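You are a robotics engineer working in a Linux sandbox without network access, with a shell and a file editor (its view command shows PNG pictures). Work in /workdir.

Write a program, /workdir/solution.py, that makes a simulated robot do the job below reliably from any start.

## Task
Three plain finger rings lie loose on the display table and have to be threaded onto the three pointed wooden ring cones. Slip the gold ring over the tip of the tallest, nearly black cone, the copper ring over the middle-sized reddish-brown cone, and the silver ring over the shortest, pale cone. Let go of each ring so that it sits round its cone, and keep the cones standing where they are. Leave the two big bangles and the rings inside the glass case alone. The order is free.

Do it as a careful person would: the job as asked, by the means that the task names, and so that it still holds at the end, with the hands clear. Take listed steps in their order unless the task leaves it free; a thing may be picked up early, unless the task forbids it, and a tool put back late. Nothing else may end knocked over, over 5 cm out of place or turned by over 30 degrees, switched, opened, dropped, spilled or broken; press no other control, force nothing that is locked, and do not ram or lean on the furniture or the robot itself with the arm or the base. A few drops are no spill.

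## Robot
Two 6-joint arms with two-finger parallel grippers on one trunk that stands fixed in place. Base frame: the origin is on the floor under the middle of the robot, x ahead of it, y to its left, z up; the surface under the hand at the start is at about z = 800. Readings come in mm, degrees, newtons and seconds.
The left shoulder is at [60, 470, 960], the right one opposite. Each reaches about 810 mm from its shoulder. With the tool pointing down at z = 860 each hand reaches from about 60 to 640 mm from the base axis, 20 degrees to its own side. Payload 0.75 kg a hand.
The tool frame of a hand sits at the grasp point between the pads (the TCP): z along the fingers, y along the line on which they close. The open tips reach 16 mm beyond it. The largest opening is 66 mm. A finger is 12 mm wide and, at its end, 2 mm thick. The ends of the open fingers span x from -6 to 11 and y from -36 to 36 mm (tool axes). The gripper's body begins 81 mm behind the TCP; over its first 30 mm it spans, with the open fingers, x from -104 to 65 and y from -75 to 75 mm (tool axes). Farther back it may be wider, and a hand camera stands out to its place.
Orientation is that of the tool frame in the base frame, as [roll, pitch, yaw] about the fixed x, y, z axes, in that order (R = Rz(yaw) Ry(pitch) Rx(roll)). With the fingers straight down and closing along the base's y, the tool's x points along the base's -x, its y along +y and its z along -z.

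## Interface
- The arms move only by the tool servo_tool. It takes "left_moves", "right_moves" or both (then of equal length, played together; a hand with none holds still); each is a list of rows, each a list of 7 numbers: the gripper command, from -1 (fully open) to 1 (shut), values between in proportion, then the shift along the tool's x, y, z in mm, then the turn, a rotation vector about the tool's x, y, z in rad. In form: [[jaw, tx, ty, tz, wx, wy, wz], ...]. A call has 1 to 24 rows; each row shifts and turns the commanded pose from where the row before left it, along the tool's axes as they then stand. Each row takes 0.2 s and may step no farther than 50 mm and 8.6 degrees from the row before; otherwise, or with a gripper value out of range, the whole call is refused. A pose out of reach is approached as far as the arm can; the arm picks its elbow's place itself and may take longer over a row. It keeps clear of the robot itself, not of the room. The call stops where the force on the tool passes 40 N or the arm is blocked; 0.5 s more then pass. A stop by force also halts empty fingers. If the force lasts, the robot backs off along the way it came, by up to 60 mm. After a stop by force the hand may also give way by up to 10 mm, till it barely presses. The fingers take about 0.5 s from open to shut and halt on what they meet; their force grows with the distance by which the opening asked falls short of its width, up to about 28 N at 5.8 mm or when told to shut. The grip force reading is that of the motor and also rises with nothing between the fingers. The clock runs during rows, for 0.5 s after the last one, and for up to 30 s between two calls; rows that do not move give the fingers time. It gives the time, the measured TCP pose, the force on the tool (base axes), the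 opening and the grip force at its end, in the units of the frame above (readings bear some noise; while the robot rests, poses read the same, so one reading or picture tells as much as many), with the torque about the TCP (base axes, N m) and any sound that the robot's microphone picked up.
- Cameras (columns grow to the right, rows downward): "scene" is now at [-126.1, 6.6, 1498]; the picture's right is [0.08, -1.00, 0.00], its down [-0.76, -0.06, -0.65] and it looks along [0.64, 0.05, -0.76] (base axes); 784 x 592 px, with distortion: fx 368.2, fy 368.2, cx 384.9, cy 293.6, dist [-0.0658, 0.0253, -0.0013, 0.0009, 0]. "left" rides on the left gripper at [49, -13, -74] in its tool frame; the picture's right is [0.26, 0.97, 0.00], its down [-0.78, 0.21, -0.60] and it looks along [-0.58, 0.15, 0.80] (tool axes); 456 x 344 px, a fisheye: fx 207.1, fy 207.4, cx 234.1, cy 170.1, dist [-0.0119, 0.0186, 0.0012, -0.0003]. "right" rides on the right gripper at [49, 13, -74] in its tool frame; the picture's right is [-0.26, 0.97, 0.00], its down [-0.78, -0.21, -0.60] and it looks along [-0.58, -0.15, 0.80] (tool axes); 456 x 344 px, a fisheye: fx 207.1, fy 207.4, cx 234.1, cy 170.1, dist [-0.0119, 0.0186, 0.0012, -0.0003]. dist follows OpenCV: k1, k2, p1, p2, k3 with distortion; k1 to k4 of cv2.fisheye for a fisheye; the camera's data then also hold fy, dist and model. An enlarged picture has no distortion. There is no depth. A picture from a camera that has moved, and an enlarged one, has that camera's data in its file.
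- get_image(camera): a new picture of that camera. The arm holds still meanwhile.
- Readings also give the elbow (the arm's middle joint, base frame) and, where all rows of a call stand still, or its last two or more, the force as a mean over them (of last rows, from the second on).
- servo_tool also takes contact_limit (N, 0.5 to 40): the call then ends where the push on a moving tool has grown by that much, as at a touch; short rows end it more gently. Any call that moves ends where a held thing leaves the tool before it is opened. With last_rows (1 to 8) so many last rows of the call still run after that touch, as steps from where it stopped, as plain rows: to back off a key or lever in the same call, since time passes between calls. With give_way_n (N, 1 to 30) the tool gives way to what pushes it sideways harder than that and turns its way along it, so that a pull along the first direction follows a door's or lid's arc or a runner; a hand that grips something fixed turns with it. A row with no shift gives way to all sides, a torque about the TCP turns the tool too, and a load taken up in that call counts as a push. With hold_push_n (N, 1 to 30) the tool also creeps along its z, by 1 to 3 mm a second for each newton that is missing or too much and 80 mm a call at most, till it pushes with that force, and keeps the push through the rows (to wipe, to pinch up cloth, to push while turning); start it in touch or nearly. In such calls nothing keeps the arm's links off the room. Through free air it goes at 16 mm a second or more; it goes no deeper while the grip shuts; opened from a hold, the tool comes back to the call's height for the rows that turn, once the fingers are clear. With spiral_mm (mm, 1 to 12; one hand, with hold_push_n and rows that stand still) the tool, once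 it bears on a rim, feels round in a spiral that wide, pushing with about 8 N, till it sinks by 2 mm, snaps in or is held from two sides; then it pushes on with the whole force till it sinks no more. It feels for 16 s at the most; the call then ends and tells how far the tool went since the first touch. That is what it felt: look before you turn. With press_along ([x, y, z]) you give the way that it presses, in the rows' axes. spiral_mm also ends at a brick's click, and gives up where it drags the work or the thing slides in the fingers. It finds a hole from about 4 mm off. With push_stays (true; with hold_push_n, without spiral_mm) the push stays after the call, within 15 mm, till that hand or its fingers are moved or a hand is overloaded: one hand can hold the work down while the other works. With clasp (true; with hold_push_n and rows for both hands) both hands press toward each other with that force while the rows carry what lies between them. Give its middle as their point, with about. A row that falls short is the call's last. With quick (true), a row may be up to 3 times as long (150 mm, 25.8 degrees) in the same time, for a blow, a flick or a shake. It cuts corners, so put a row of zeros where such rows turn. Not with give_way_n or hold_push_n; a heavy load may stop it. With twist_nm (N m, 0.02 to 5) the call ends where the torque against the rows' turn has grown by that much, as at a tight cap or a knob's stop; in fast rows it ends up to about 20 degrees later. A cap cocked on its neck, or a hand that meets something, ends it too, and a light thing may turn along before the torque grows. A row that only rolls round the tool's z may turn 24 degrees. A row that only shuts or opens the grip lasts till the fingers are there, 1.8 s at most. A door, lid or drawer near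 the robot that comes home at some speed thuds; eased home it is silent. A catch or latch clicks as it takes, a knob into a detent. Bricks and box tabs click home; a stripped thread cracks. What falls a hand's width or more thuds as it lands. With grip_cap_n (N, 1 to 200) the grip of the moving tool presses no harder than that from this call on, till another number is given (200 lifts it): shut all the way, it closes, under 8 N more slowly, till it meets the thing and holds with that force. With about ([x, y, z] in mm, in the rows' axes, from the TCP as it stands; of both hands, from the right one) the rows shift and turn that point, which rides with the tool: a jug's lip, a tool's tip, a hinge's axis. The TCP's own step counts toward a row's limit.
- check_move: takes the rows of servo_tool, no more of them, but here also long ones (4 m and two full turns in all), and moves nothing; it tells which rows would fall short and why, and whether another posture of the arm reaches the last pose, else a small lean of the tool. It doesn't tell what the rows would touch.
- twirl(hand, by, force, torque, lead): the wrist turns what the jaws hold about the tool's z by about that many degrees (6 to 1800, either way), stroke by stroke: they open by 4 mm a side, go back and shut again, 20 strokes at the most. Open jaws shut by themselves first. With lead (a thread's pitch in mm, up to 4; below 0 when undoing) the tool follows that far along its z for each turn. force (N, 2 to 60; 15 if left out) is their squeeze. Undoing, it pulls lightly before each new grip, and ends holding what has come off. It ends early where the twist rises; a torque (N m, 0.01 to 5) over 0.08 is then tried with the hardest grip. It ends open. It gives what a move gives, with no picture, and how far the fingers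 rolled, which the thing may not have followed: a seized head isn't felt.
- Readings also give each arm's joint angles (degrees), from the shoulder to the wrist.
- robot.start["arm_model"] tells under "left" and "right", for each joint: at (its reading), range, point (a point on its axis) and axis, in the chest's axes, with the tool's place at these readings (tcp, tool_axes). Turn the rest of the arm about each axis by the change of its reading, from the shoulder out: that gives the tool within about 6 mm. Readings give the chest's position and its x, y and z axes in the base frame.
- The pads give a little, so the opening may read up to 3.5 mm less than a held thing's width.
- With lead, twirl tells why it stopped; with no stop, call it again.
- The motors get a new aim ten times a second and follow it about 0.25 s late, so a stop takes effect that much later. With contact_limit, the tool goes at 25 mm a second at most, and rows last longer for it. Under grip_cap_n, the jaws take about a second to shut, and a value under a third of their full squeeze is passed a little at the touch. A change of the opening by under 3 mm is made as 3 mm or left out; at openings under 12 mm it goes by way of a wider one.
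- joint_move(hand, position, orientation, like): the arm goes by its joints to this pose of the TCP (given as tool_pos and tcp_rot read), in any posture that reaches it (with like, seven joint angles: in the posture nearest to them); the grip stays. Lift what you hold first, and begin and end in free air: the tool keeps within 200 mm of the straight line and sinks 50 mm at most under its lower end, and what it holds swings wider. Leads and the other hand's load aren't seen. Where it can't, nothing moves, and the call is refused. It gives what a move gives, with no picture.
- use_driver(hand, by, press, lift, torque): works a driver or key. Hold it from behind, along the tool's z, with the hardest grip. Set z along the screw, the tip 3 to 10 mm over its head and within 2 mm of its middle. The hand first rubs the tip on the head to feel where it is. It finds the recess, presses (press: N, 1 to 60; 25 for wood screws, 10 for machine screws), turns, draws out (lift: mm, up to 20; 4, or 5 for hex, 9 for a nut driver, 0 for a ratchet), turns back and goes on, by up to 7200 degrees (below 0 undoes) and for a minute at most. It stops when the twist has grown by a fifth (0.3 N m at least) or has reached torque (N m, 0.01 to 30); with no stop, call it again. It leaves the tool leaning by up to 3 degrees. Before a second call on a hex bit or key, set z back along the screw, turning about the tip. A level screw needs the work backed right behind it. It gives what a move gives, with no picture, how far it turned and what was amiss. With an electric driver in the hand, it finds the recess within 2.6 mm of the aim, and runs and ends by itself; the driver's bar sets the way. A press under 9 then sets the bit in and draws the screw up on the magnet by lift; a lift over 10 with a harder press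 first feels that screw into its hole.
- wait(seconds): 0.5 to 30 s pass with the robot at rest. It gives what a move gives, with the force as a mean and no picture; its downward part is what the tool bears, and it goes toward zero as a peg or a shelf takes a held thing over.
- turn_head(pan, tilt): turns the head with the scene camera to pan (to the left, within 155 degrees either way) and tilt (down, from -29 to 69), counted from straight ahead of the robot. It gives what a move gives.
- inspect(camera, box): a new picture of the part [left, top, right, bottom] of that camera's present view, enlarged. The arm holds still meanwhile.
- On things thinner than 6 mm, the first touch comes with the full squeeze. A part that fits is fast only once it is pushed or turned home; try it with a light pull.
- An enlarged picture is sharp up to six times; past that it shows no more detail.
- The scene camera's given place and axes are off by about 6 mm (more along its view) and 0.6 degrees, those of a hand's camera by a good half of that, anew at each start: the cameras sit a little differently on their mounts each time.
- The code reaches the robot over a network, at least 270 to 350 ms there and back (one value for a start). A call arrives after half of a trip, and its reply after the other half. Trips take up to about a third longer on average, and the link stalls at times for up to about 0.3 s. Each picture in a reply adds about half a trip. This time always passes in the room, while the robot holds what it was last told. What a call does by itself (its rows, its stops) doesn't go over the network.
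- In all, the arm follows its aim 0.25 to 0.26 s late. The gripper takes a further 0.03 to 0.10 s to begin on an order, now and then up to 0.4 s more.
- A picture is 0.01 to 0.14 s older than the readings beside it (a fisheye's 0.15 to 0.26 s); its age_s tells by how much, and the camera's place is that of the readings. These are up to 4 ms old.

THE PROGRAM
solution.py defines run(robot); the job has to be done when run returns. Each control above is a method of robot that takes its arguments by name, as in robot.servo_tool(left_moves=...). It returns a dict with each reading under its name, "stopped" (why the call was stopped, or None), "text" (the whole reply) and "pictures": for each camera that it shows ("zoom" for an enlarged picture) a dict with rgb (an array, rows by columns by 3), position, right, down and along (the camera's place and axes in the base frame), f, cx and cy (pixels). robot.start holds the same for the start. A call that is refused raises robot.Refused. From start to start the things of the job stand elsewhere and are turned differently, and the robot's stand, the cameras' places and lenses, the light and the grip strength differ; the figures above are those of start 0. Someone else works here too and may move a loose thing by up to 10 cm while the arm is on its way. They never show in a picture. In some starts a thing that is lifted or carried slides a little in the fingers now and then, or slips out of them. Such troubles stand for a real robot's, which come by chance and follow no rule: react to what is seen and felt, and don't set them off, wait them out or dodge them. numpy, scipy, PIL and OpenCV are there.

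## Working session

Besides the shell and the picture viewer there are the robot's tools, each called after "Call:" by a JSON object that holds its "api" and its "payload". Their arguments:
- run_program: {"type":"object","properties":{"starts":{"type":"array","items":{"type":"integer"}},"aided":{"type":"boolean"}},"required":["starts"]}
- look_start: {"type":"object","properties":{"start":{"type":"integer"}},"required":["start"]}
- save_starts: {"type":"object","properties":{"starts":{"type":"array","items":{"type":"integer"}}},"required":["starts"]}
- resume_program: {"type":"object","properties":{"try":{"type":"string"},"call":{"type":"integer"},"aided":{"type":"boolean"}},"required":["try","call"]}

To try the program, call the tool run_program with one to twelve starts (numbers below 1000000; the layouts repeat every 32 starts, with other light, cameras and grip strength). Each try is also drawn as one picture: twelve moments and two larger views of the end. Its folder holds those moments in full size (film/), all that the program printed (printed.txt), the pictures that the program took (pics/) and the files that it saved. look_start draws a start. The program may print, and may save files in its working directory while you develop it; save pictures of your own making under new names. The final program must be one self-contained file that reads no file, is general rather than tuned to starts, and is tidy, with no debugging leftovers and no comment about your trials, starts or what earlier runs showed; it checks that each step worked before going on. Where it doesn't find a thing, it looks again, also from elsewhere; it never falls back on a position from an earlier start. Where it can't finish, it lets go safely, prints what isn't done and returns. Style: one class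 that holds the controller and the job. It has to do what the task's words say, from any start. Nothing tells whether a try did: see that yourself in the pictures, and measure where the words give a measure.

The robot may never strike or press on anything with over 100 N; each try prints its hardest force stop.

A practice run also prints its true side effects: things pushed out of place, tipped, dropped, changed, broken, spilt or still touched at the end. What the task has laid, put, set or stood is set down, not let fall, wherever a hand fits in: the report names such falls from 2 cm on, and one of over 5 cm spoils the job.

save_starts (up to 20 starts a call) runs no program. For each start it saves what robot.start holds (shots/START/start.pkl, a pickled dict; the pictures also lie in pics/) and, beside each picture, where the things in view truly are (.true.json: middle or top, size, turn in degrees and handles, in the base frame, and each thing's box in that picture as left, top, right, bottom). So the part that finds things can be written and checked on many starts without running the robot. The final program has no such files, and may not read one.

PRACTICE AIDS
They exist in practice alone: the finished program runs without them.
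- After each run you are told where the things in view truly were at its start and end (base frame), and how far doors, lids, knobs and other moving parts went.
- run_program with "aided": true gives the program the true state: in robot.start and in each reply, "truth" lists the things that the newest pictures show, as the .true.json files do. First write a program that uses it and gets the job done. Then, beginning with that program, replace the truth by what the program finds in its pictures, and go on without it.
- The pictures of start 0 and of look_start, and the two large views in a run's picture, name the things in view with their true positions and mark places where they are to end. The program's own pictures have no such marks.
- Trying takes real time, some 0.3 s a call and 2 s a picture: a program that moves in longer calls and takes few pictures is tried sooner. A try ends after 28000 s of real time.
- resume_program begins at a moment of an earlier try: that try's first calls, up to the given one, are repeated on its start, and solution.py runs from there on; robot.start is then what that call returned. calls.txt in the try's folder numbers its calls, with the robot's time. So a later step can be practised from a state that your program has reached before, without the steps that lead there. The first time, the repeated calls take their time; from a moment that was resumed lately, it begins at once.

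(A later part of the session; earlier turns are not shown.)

Call:
{"api": "run_program", "payload": {"starts": [153,154,155,156,157,158,159,160,161,162,163,164], "aided": false}}

```text
start 153: the program ran to its end; ended at 251 s after 126 calls; force stops 0; side effects: none; picture: runs/038_start153/film.png
truly, at the start (base frame, mm): plain ring middle [342.0, 141.0, 802.0], turned 145.0 degrees; ring cone middle [380.0, 82.0, 842.0], turned 74.0 degrees; plain ring middle [259.0, -167.0, 802.0], turned -141.0 degrees; ring cone middle [280.0, -10.0, 835.0], turned 152.0 degrees; plain ring middle [323.0, -344.0, 802.0], turned -175.0 degrees; ring cone middle [386.0, -167.0, 825.0], turned -46.0 degrees; sponge middle [520.0, -450.0, 816.0]; copper bangle middle [564.0, 100.0, 806.0], turned -90.0 degrees; jewellery tray middle [522.0, -210.0, 808.0], turned -90.0 degrees; silver bangle middle [564.0, 200.0, 806.0], turned -90.0 degrees; earring card middle [520.0, -580.0, 803.0], turned -96.0 degrees; ring box lid middle [569.0, 320.0, 829.0], turned -96.0 degrees; ring box middle [569.0, 320.0, 816.0], turned -96.0 degrees; bead brooch middle [710.0, -477.0, 813.0], turned -90.0 degrees; basket lid middle [750.0, -220.0, 863.0], turned -90.0 degrees; round palm bag middle [714.0, -19.0, 819.0], turned -90.0 degrees
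truly, at the end (base frame, mm): plain ring middle [380.0, 83.0, 887.0], turned 140.0 degrees; ring cone middle [380.0, 82.0, 842.0], turned 74.0 degrees; plain ring middle [279.0, -10.0, 872.0], turned -150.0 degrees; ring cone middle [280.0, -10.0, 835.0], turned 152.0 degrees; plain ring middle [386.0, -167.0, 852.0], turned -171.0 degrees; ring cone middle [386.0, -167.0, 825.0], turned -46.0 degrees; sponge middle [520.0, -450.0, 816.0]; ring box lid middle [569.0, 410.0, 829.0], turned -82.0 degrees; earring card middle [520.0, -580.0, 803.0], turned -96.0 degrees; ring box middle [569.0, 410.0, 816.0], turned -82.0 degrees; ring box lid middle [569.0, 320.0, 829.0], turned -96.0 degrees; ring box middle [569.0, 320.0, 816.0], turned -96.0 degrees; card wallet middle [520.0, -710.0, 804.0], turned -83.0 degrees; jewellery tray middle [522.0, -210.0, 808.0], turned -90.0 degrees; silver bangle middle [564.0, 200.0, 806.0], turned -90.0 degrees
Done: the silver ring is on its cone.
Done: the copper ring is on its cone.
Done: the gold ring is on its cone.

start 154: the program ran to its end; ended at 258 s after 123 calls; force stops 0; side effects: none; picture: runs/038_start154/film.png
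truly, at the start (base frame, mm): plain ring middle [272.0, 46.0, 802.0], turned -59.0 degrees; ring cone middle [401.0, 135.0, 842.0], turned -178.0 degrees; plain ring middle [262.0, -101.0, 802.0], turned -31.0 degrees; ring cone middle [380.0, -57.0, 835.0], turned 84.0 degrees; plain ring middle [371.0, -260.0, 802.0], turned -3.0 degrees; ring cone middle [427.0, -236.0, 825.0], turned -30.0 degrees; copper bangle middle [520.0, 96.0, 806.0], turned -90.0 degrees; silver bangle middle [520.0, 196.0, 806.0], turned -90.0 degrees; ring box lid middle [525.0, 316.0, 829.0], turned -96.0 degrees; ring box middle [525.0, 316.0, 816.0], turned -96.0 degrees; jewellery tray middle [522.0, -160.0, 808.0], turned -90.0 degrees; ring box lid middle [525.0, 406.0, 829.0], turned -82.0 degrees; ring box middle [525.0, 406.0, 816.0], turned -82.0 degrees; round palm bag middle [714.0, 31.0, 819.0], turned -90.0 degrees
truly, at the end (base frame, mm): plain ring middle [401.0, 135.0, 887.0], turned -45.0 degrees; ring cone middle [401.0, 135.0, 842.0], turned -178.0 degrees; plain ring middle [379.0, -57.0, 872.0], turned -50.0 degrees; ring cone middle [380.0, -57.0, 835.0], turned 84.0 degrees; plain ring middle [426.0, -236.0, 852.0], turned 2.0 degrees; ring cone middle [427.0, -236.0, 825.0], turned -30.0 degrees; ring box lid middle [525.0, 406.0, 829.0], turned -82.0 degrees; sponge middle [520.0, -400.0, 816.0]; ring box middle [525.0, 406.0, 816.0], turned -82.0 degrees; earring card middle [520.0, -530.0, 803.0], turned -96.0 degrees; ring box lid middle [525.0, 316.0, 829.0], turned -96.0 degrees; ring box middle [525.0, 316.0, 816.0], turned -96.0 degrees; card wallet middle [520.0, -660.0, 804.0], turned -83.0 degrees; silver bangle middle [520.0, 196.0, 806.0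], turned -90.0 degrees
Done: the silver ring is on its cone.
Done: the copper ring is on its cone.
Done: the gold ring is on its cone.

start 155: the program ran to its end; ended at 434 s after 201 calls; force stops 0; side effects: none; picture: runs/038_start155/film.png
truly, at the start (base frame, mm): plain ring middle [366.0, 0.0, 802.0], turned -175.0 degrees; ring cone middle [307.0, 128.0, 842.0], turned -165.0 degrees; plain ring middle [313.0, -113.0, 802.0], turned -149.0 degrees; ring cone middle [355.0, 70.0, 835.0], turned 169.0 degrees; plain ring middle [433.0, -246.0, 802.0], turned 54.0 degrees; ring cone middle [269.0, -292.0, 825.0], turned -105.0 degrees; jewellery tray middle [522.0, -160.0, 808.0], turned -90.0 degrees; sponge middle [520.0, -400.0, 816.0]; copper bangle middle [520.0, 73.0, 806.0], turned -90.0 degrees; silver bangle middle [520.0, 173.0, 806.0], turned -90.0 degrees; earring card middle [520.0, -530.0, 803.0], turned -96.0 degrees; ring box lid middle [525.0, 293.0, 829.0], turned -96.0 degrees; basket lid middle [750.0, -170.0, 863.0], turned -90.0 degrees; ring box middle [525.0, 293.0, 816.0], turned -96.0 degrees; small basket middle [749.0, -177.0, 828.0], turned -90.0 degrees
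truly, at the end (base frame, mm): plain ring middle [307.0, 127.0, 887.0], turned -166.0 degrees; ring cone middle [307.0, 128.0, 842.0], turned -164.0 degrees; plain ring middle [355.0, 71.0, 872.0], turned -130.0 degrees; ring cone middle [355.0, 70.0, 835.0], turned 169.0 degrees; plain ring middle [268.0, -292.0, 852.0], turned 66.0 degrees; ring cone middle [269.0, -292.0, 825.0], turned -105.0 degrees; ring box lid middle [525.0, 383.0, 829.0], turned -82.0 degrees; sponge middle [520.0, -400.0, 816.0]; ring box middle [525.0, 383.0, 816.0], turned -82.0 degrees; earring card middle [520.0, -530.0, 803.0], turned -96.0 degrees; ring box lid middle [525.0, 293.0, 829.0], turned -96.0 degrees; ring box middle [525.0, 293.0, 816.0], turned -96.0 degrees; card wallet middle [520.0, -660.0, 804.0], turned -83.0 degrees; silver bangle middle [520.0, 173.0, 806.0], turned -90.0 degrees
Trouble: the ring is not where it was seen.
Done: the silver ring is on its cone.
Done: the copper ring is on its cone.
Done: the gold ring is on its cone.

start 156: the program ran to its end; ended at 374 s after 168 calls; force stops 0; side effects: none; picture: runs/038_start156/film.png
truly, at the start (base frame, mm): plain ring middle [392.0, 21.0, 802.0], turned 9.0 degrees; ring cone middle [286.0, 157.0, 842.0], turned 72.0 degrees; plain ring middle [373.0, -47.0, 802.0], turned 57.0 degrees; ring cone middle [357.0, 82.0, 835.0], turned 164.0 degrees; plain ring middle [272.0, -222.0, 802.0], turned -130.0 degrees; ring cone middle [244.0, -136.0, 825.0], turned 76.0 degrees; jewellery tray middle [522.0, -110.0, 808.0], turned -90.0 degrees; copper bangle middle [520.0, 87.0, 806.0], turned -90.0 degrees; silver bangle middle [520.0, 187.0, 806.0], turned -90.0 degrees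; ring box lid middle [525.0, 307.0, 829.0], turned -96.0 degrees; sponge middle [520.0, -350.0, 816.0]; ring box middle [525.0, 307.0, 816.0], turned -96.0 degrees; ring box lid middle [525.0, 397.0, 829.0], turned -82.0 degrees; ring box middle [525.0, 397.0, 816.0], turned -82.0 degrees; earring card middle [520.0, -480.0, 803.0], turned -96.0 degrees; basket lid middle [750.0, -120.0, 863.0], turned -90.0 degrees
truly, at the end (base frame, mm): plain ring middle [286.0, 157.0, 887.0], turned -2.0 degrees; ring cone middle [286.0, 157.0, 842.0], turned 72.0 degrees; plain ring middle [357.0, 82.0, 872.0], turned 54.0 degrees; ring cone middle [357.0, 82.0, 835.0], turned 164.0 degrees; plain ring middle [244.0, -136.0, 852.0], turned -127.0 degrees; ring cone middle [244.0, -136.0, 825.0], turned 76.0 degrees; ring box lid middle [525.0, 397.0, 829.0], turned -82.0 degrees; earring card middle [520.0, -480.0, 803.0], turned -96.0 degrees; ring box middle [525.0, 397.0, 816.0], turned -82.0 degrees; sponge middle [520.0, -350.0, 816.0]; ring box lid middle [525.0, 307.0, 829.0], turned -96.0 degrees; card wallet middle [520.0, -610.0, 804.0], turned -83.0 degrees; ring box middle [525.0, 307.0, 816.0], turned -96.0 degrees; silver bangle middle [520.0, 187.0, 806.0], turned -90.0 degrees
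Done: the silver ring is on its cone.
Done: the copper ring is on its cone.
Done: the gold ring is on its cone.

start 157: the program ran to its end; ended at 315 s after 150 calls; force stops 0; side effects: none; picture: runs/038_start157/film.png
truly, at the start (base frame, mm): plain ring middle [282.0, 124.0, 802.0], turned -99.0 degrees; ring cone middle [391.0, 225.0, 842.0], turned -71.0 degrees; plain ring middle [323.0, -85.0, 802.0], turned -136.0 degrees; ring cone middle [271.0, -36.0, 835.0], turned 118.0 degrees; plain ring middle [367.0, -215.0, 802.0], turned -172.0 degrees; ring cone middle [389.0, -59.0, 825.0], turned 46.0 degrees; copper bangle middle [520.0, 116.0, 806.0], turned -90.0 degrees; silver bangle middle [520.0, 216.0, 806.0], turned -90.0 degrees; jewellery tray middle [522.0, -110.0, 808.0], turned -90.0 degrees; ring box lid middle [525.0, 336.0, 829.0], turned -96.0 degrees; ring box middle [525.0, 336.0, 816.0], turned -96.0 degrees; ring box lid middle [525.0, 426.0, 829.0], turned -82.0 degrees; ring box middle [525.0, 426.0, 816.0], turned -82.0 degrees; round palm bag middle [714.0, 81.0, 819.0], turned -90.0 degrees; sponge middle [520.0, -350.0, 816.0]
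truly, at the end (base frame, mm): plain ring middle [391.0, 225.0, 887.0], turned -77.0 degrees; ring cone middle [391.0, 225.0, 842.0], turned -71.0 degrees; plain ring middle [271.0, -35.0, 872.0], turned 124.0 degrees; ring cone middle [271.0, -36.0, 835.0], turned 118.0 degrees; plain ring middle [389.0, -60.0, 852.0], turned -164.0 degrees; ring cone middle [389.0, -59.0, 825.0], turned 46.0 degrees; ring box lid middle [525.0, 426.0, 829.0], turned -82.0 degrees; earring card middle [520.0, -480.0, 803.0], turned -96.0 degrees; ring box middle [525.0, 426.0, 816.0], turned -82.0 degrees; ring box lid middle [525.0, 336.0, 829.0], turned -96.0 degrees; sponge middle [520.0, -350.0, 816.0]; card wallet middle [520.0, -610.0, 804.0], turned -83.0 degrees; ring box middle [525.0, 336.0, 816.0], turned -96.0 degrees; silver bangle middle [520.0, 216.0, 806.0], turned -90.0 degrees
Trouble: the ring is not where it was seen.
Done: the silver ring is on its cone.
Done: the copper ring is on its cone.
Done: the gold ring is on its cone.

start 158: the program ran to its end; ended at 247 s after 121 calls; force stops 0; side effects: none; picture: runs/038_start158/film.png
truly, at the start (base frame, mm): plain ring middle [426.0, -26.0, 802.0], turned 153.0 degrees; ring cone middle [348.0, 35.0, 842.0], turned 177.0 degrees; plain ring middle [356.0, -100.0, 802.0], turned 44.0 degrees; ring cone middle [291.0, -61.0, 835.0], turned -155.0 degrees; plain ring middle [402.0, -273.0, 802.0], turned 161.0 degrees; ring cone middle [342.0, -179.0, 825.0], turned 116.0 degrees; copper bangle middle [520.0, 18.0, 806.0], turned -90.0 degrees; silver bangle middle [520.0, 118.0, 806.0], turned -90.0 degrees; jewellery tray middle [522.0, -210.0, 808.0], turned -90.0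 degrees; sponge middle [520.0, -450.0, 816.0]; ring box lid middle [525.0, 238.0, 829.0], turned -96.0 degrees; ring box middle [525.0, 238.0, 816.0], turned -96.0 degrees; earring card middle [520.0, -580.0, 803.0], turned -96.0 degrees; ring box lid middle [525.0, 328.0, 829.0], turned -82.0 degrees
truly, at the end (base frame, mm): plain ring middle [349.0, 35.0, 887.0], turned 139.0 degrees; ring cone middle [348.0, 35.0, 842.0], turned 177.0 degrees; plain ring middle [291.0, -61.0, 872.0], turned -15.0 degrees; ring cone middle [291.0, -61.0, 835.0], turned -155.0 degrees; plain ring middle [342.0, -179.0, 852.0], turned 176.0 degrees; ring cone middle [342.0, -179.0, 825.0], turned 116.0 degrees; sponge middle [520.0, -450.0, 816.0]; ring box lid middle [525.0, 328.0, 829.0], turned -82.0 degrees; earring card middle [520.0, -580.0, 803.0], turned -96.0 degrees; ring box middle [525.0, 328.0, 816.0], turned -82.0 degrees; ring box lid middle [525.0, 238.0, 829.0], turned -96.0 degrees; ring box middle [525.0, 238.0, 816.0], turned -96.0 degrees; card wallet middle [520.0, -710.0, 804.0], turned -83.0 degrees; jewellery tray middle [522.0, -210.0, 808.0], turned -90.0 degrees
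Done: the silver ring is on its cone.
Done: the copper ring is on its cone.
Done: the gold ring is on its cone.

start 159: the program ran to its end; ended at 288 s after 138 calls; force stops 0; side effects: none; picture: runs/038_start159/film.png
truly, at the start (base frame, mm): plain ring middle [352.0, 157.0, 802.0], turned -13.0 degrees; ring cone middle [322.0, 288.0, 842.0], turned -177.0 degrees; plain ring middle [246.0, -176.0, 802.0], turned 119.0 degrees; ring cone middle [343.0, 70.0, 835.0], turned -76.0 degrees; plain ring middle [284.0, -325.0, 802.0], turned -165.0 degrees; ring cone middle [414.0, -137.0, 825.0], turned -127.0 degrees; copper bangle middle [457.0, 100.0, 806.0], turned -90.0 degrees; silver bangle middle [457.0, 200.0, 806.0], turned -90.0 degrees; ring box lid middle [462.0, 320.0, 829.0], turned -96.0 degrees; ring box middle [462.0, 320.0, 816.0], turned -96.0 degrees; ring box lid middle [462.0, 410.0, 829.0], turned -82.0 degrees; ring box middle [462.0, 410.0, 816.0], turned -82.0 degrees; jewellery tray middle [522.0, -210.0, 808.0], turned -90.0 degrees; round palm bag middle [714.0, -19.0, 819.0], turned -90.0 degrees
truly, at the end (base frame, mm): plain ring middle [322.0, 288.0, 887.0], turned 3.0 degrees; ring cone middle [322.0, 288.0, 842.0], turned -177.0 degrees; plain ring middle [343.0, 70.0, 872.0], turned -173.0 degrees; ring cone middle [343.0, 70.0, 835.0], turned -76.0 degrees; plain ring middle [413.0, -137.0, 852.0], turned -147.0 degrees; ring cone middle [414.0, -137.0, 825.0], turned -127.0 degrees; ring box lid middle [462.0, 410.0, 829.0], turned -82.0 degrees; ring box middle [462.0, 410.0, 816.0], turned -82.0 degrees; ring box lid middle [462.0, 320.0, 829.0], turned -96.0 degrees; sponge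 middle [520.0, -450.0, 816.0]; ring box middle [462.0, 320.0, 816.0], turned -96.0 degrees; earring card middle [520.0, -580.0, 803.0], turned -96.0 degrees; silver bangle middle [457.0, 200.0, 806.0], turned -90.0 degrees; card wallet middle [520.0, -710.0, 804.0], turned -83.0 degrees; jewellery tray middle [522.0, -210.0, 808.0], turned -90.0 degrees
Trouble: the ring is not where it was seen.
Done: the silver ring is on its cone.
Done: the copper ring is on its cone.
Done: the gold ring is on its cone.

start 160: the program ran to its end; ended at 254 s after 121 calls; force stops 0; side effects: none; picture: runs/038_start160/film.png
truly, at the start (base frame, mm): plain ring middle [277.0, 258.0, 802.0], turned 36.0 degrees; ring cone middle [253.0, 373.0, 842.0], turned 170.0 degrees; plain ring middle [374.0, 73.0, 802.0], turned -41.0 degrees; ring cone middle [395.0, 165.0, 835.0], turned 64.0 degrees; plain ring middle [354.0, -44.0, 802.0], turned 49.0 degrees; ring cone middle [448.0, 36.0, 825.0], turned 47.0 degrees; ring box lid middle [525.0, 490.0, 829.0], turned -96.0 degrees; ring box middle [525.0, 490.0, 816.0], turned -96.0 degrees; ring box lid middle [525.0, 580.0, 829.0], turned -82.0 degrees; silver bangle middle [520.0, 370.0, 806.0], turned -90.0 degrees; ring box middle [525.0, 580.0, 816.0], turned -82.0 degrees; copper bangle middle [520.0, 270.0, 806.0], turned -90.0 degrees; jewellery tray middle [522.0, -160.0, 808.0], turned -90.0 degrees
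truly, at the end (base frame, mm): plain ring middle [253.0, 373.0, 887.0], turned 55.0 degrees; ring cone middle [253.0, 373.0, 842.0], turned 169.0 degrees; plain ring middle [395.0, 165.0, 872.0], turned -31.0 degrees; ring cone middle [395.0, 165.0, 835.0], turned 64.0 degrees; plain ring middle [448.0, 35.0, 852.0], turned 56.0 degrees; ring cone middle [448.0, 36.0, 825.0], turned 47.0 degrees; ring box lid middle [525.0, 490.0, 829.0], turned -96.0 degrees; sponge middle [520.0, -400.0, 816.0]; ring box middle [525.0, 490.0, 816.0], turned -96.0 degrees; ring box lid middle [525.0, 580.0, 829.0], turned -82.0 degrees; earring card middle [520.0, -530.0, 803.0], turned -96.0 degrees; ring box middle [525.0, 580.0, 816.0], turned -82.0 degrees; silver bangle middle [520.0, 370.0, 806.0], turned -90.0 degrees; card wallet middle [520.0, -660.0, 804.0], turned -83.0 degrees; copper bangle middle [520.0, 270.0, 806.0], turned -90.0 degrees
Done: the silver ring is on its cone.
Done: the copper ring is on its cone.
Done: the gold ring is on its cone.

start 161: the program ran to its end; ended at 269 s after 132 calls; force stops 0; side effects: none; picture: runs/038_start161/film.png
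truly, at the start (base frame, mm): plain ring middle [392.0, 51.0, 802.0], turned 147.0 degrees; ring cone middle [434.0, 241.0, 842.0], turned 177.0 degrees; plain ring middle [265.0, 6.0, 802.0], turned -33.0 degrees; ring cone middle [477.0, -19.0, 835.0], turned 88.0 degrees; plain ring middle [253.0, -114.0, 802.0], turned -100.0 degrees; ring cone middle [281.0, -232.0, 825.0], turned 137.0 degrees; jewellery tray middle [522.0, -160.0, 808.0], turned -90.0 degrees; copper bangle middle [520.0, 78.0, 806.0], turned -90.0 degrees; silver bangle middle [520.0, 178.0, 806.0], turned -90.0 degrees; sponge middle [520.0, -400.0, 816.0]; ring box lid middle [525.0, 298.0, 829.0], turned -96.0 degrees; ring box middle [525.0, 298.0, 816.0], turned -96.0 degrees
truly, at the end (base frame, mm): plain ring middle [433.0, 241.0, 887.0], turned 160.0 degrees; ring cone middle [434.0, 241.0, 842.0], turned 177.0 degrees; plain ring middle [477.0, -20.0, 872.0], turned -56.0 degrees; ring cone middle [477.0, -19.0, 835.0], turned 88.0 degrees; plain ring middle [281.0, -232.0, 852.0], turned -112.0 degrees; ring cone middle [281.0, -232.0, 825.0], turned 137.0 degrees; ring box lid middle [525.0, 388.0, 829.0], turned -82.0 degrees; sponge middle [520.0, -400.0, 816.0]; ring box middle [525.0, 388.0, 816.0], turned -82.0 degrees; earring card middle [520.0, -530.0, 803.0], turned -96.0 degrees; ring box lid middle [525.0, 298.0, 829.0], turned -96.0 degrees; ring box middle [525.0, 298.0, 816.0], turned -96.0 degrees; card wallet middle [520.0, -660.0, 804.0], turned -83.0 degrees; silver bangle middle [520.0, 178.0, 806.0], turned -90.0 degrees
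Done: the silver ring is on its cone.
Done: the copper ring is on its cone.
Done: the gold ring is on its cone.

start 162: the program ran to its end; ended at 249 s after 124 calls; force stops 0; side effects: none; picture: runs/038_start162/film.png
truly, at the start (base frame, mm): plain ring middle [380.0, 155.0, 802.0], turned -53.0 degrees; ring cone middle [401.0, 22.0, 842.0], turned 133.0 degrees; plain ring middle [249.0, -127.0, 802.0], turned -42.0 degrees; ring cone middle [387.0, -48.0, 835.0], turned 25.0 degrees; plain ring middle [290.0, -374.0, 802.0], turned 61.0 degrees; ring cone middle [403.0, -223.0, 825.0], turned -149.0 degrees; copper bangle middle [520.0, 60.0, 806.0], turned -90.0 degrees; silver bangle middle [520.0, 160.0, 806.0], turned -90.0 degrees; sponge middle [520.0, -400.0, 816.0]; jewellery tray middle [522.0, -160.0, 808.0], turned -90.0 degrees; ring box lid middle [525.0, 280.0, 829.0], turned -96.0 degrees; ring box middle [525.0, 280.0, 816.0], turned -96.0 degrees; earring card middle [520.0, -530.0, 803.0], turned -96.0 degrees; ring box lid middle [525.0, 370.0, 829.0], turned -82.0 degrees; ring box middle [525.0, 370.0, 816.0], turned -82.0 degrees; round palm bag middle [714.0, 31.0, 819.0], turned -90.0 degrees
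truly, at the end (base frame, mm): plain ring middle [401.0, 22.0, 887.0], turned -58.0 degrees; ring cone middle [401.0, 22.0, 842.0], turned 133.0 degrees; plain ring middle [386.0, -48.0, 872.0], turned -58.0 degrees; ring cone middle [387.0, -48.0, 835.0], turned 25.0 degrees; plain ring middle [403.0, -223.0, 852.0], turned 71.0 degrees; ring cone middle [403.0, -223.0, 825.0], turned -149.0 degrees; ring box lid middle [525.0, 370.0, 829.0], turned -82.0 degrees; sponge middle [520.0, -400.0, 816.0]; earring card middle [520.0, -530.0, 803.0], turned -96.0 degrees; ring box middle [525.0, 370.0, 816.0], turned -82.0 degrees; ring box lid middle [525.0, 280.0, 829.0], turned -96.0 degrees; ring box middle [525.0, 280.0, 816.0], turned -96.0 degrees; card wallet middle [520.0, -660.0, 804.0], turned -83.0 degrees; jewellery tray middle [522.0, -160.0, 808.0], turned -90.0 degrees
Done: the silver ring is on its cone.
Done: the copper ring is on its cone.
Done: the gold ring is on its cone.

start 163: the program ran to its end; ended at 296 s after 137 calls; force stops 0; side effects: none; picture: runs/038_start163/film.png
truly, at the start (base frame, mm): plain ring middle [274.0, 242.0, 802.0], turned 107.0 degrees; ring cone middle [381.0, 353.0, 842.0], turned -38.0 degrees; plain ring middle [276.0, 30.0, 802.0], turned 84.0 degrees; ring cone middle [403.0, 167.0, 835.0], turned -73.0 degrees; plain ring middle [289.0, -29.0, 802.0], turned 73.0 degrees; ring cone middle [390.0, 53.0, 825.0], turned 123.0 degrees; jewellery tray middle [522.0, -110.0, 808.0], turned -90.0 degrees; ring box lid middle [575.0, 420.0, 829.0], turned -96.0 degrees; copper bangle middle [570.0, 200.0, 806.0], turned -90.0 degrees; ring box middle [575.0, 420.0, 816.0], turned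 -96.0 degrees; silver bangle middle [570.0, 300.0, 806.0], turned -90.0 degrees; ring box lid middle [575.0, 510.0, 829.0], turned -82.0 degrees; ring box middle [575.0, 510.0, 816.0], turned -82.0 degrees; sponge middle [520.0, -350.0, 816.0]; round palm bag middle [714.0, 81.0, 819.0], turned -90.0 degrees; basket lid middle [750.0, -120.0, 863.0], turned -90.0 degrees
truly, at the end (base frame, mm): plain ring middle [381.0, 353.0, 887.0], turned 122.0 degrees; ring cone middle [381.0, 353.0, 842.0], turned -38.0 degrees; plain ring middle [403.0, 166.0, 872.0], turned 100.0 degrees; ring cone middle [403.0, 167.0, 835.0], turned -73.0 degrees; plain ring middle [391.0, 54.0, 852.0], turned 90.0 degrees; ring cone middle [390.0, 53.0, 825.0], turned 123.0 degrees; earring card middle [520.0, -480.0, 803.0], turned -96.0 degrees; sponge middle [520.0, -350.0, 816.0]; ring box lid middle [575.0, 510.0, 829.0], turned -82.0 degrees; card wallet middle [520.0, -610.0, 804.0], turned -83.0 degrees; ring box lid middle [575.0, 420.0, 829.0], turned -96.0 degrees; ring box middle [575.0, 510.0, 816.0], turned -82.0 degrees; ring box middle [575.0, 420.0, 816.0], turned -96.0 degrees; silver bangle middle [570.0, 300.0, 806.0], turned -90.0 degrees
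Trouble: the ring is not where it was seen.
Done: the silver ring is on its cone.
Done: the copper ring is on its cone.
Done: the gold ring is on its cone.

start 164: the program ran to its end; ended at 276 s after 140 calls; force stops 0; side effects: none; picture: runs/038_start164/film.png
truly, at the start (base frame, mm): plain ring middle [269.0, 99.0, 802.0], turned -171.0 degrees; ring cone middle [350.0, 256.0, 842.0], turned 43.0 degrees; plain ring middle [260.0, -165.0, 802.0], turned 124.0 degrees; ring cone middle [288.0, -18.0, 835.0], turned -24.0 degrees; plain ring middle [257.0, -316.0, 802.0], turned 85.0 degrees; ring cone middle [393.0, -133.0, 825.0], turned 131.0 degrees; copper bangle middle [467.0, 100.0, 806.0], turned -90.0 degrees; silver bangle middle [467.0, 200.0, 806.0], turned -90.0 degrees; ring box lid middle [472.0, 320.0, 829.0], turned -96.0 degrees; ring box middle [472.0, 320.0, 816.0], turned -96.0 degrees; jewellery tray middle [522.0, -210.0, 808.0], turned -90.0 degrees; ring box lid middle [472.0, 410.0, 829.0], turned -82.0 degrees; ring box middle [472.0, 410.0, 816.0], turned -82.0 degrees; sponge middle [520.0, -450.0, 816.0]; round palm bag middle [714.0, -19.0, 819.0], turned -90.0 degrees
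truly, at the end (base frame, mm): plain ring middle [350.0, 255.0, 887.0], turned -146.0 degrees; ring cone middle [350.0, 256.0, 842.0], turned 43.0 degrees; plain ring middle [288.0, -19.0, 872.0], turned 134.0 degrees; ring cone middle [288.0, -18.0, 835.0], turned -24.0 degrees; plain ring middle [393.0, -134.0, 852.0], turned 110.0 degrees; ring cone middle [393.0, -133.0, 825.0], turned 131.0 degrees; ring box lid middle [472.0, 410.0, 829.0], turned -82.0 degrees; ring box middle [472.0, 410.0, 816.0], turned -82.0 degrees; ring box lid middle [472.0, 320.0, 829.0], turned -96.0 degrees; sponge middle [520.0, -450.0, 816.0]; ring box middle [472.0, 320.0, 816.0], turned -96.0 degrees; earring card middle [520.0, -580.0, 803.0], turned -96.0 degrees; silver bangle middle [467.0, 200.0, 806.0], turned -90.0 degrees; card wallet middle [520.0, -710.0, 804.0], turned -83.0 degrees; jewellery tray middle [522.0, -210.0, 808.0], turned -90.0 degrees
Trouble: the ring is not where it was seen.
Done: the silver ring is on its cone.
Done: the copper ring is on its cone.
Done: the gold ring is on its cone.
```

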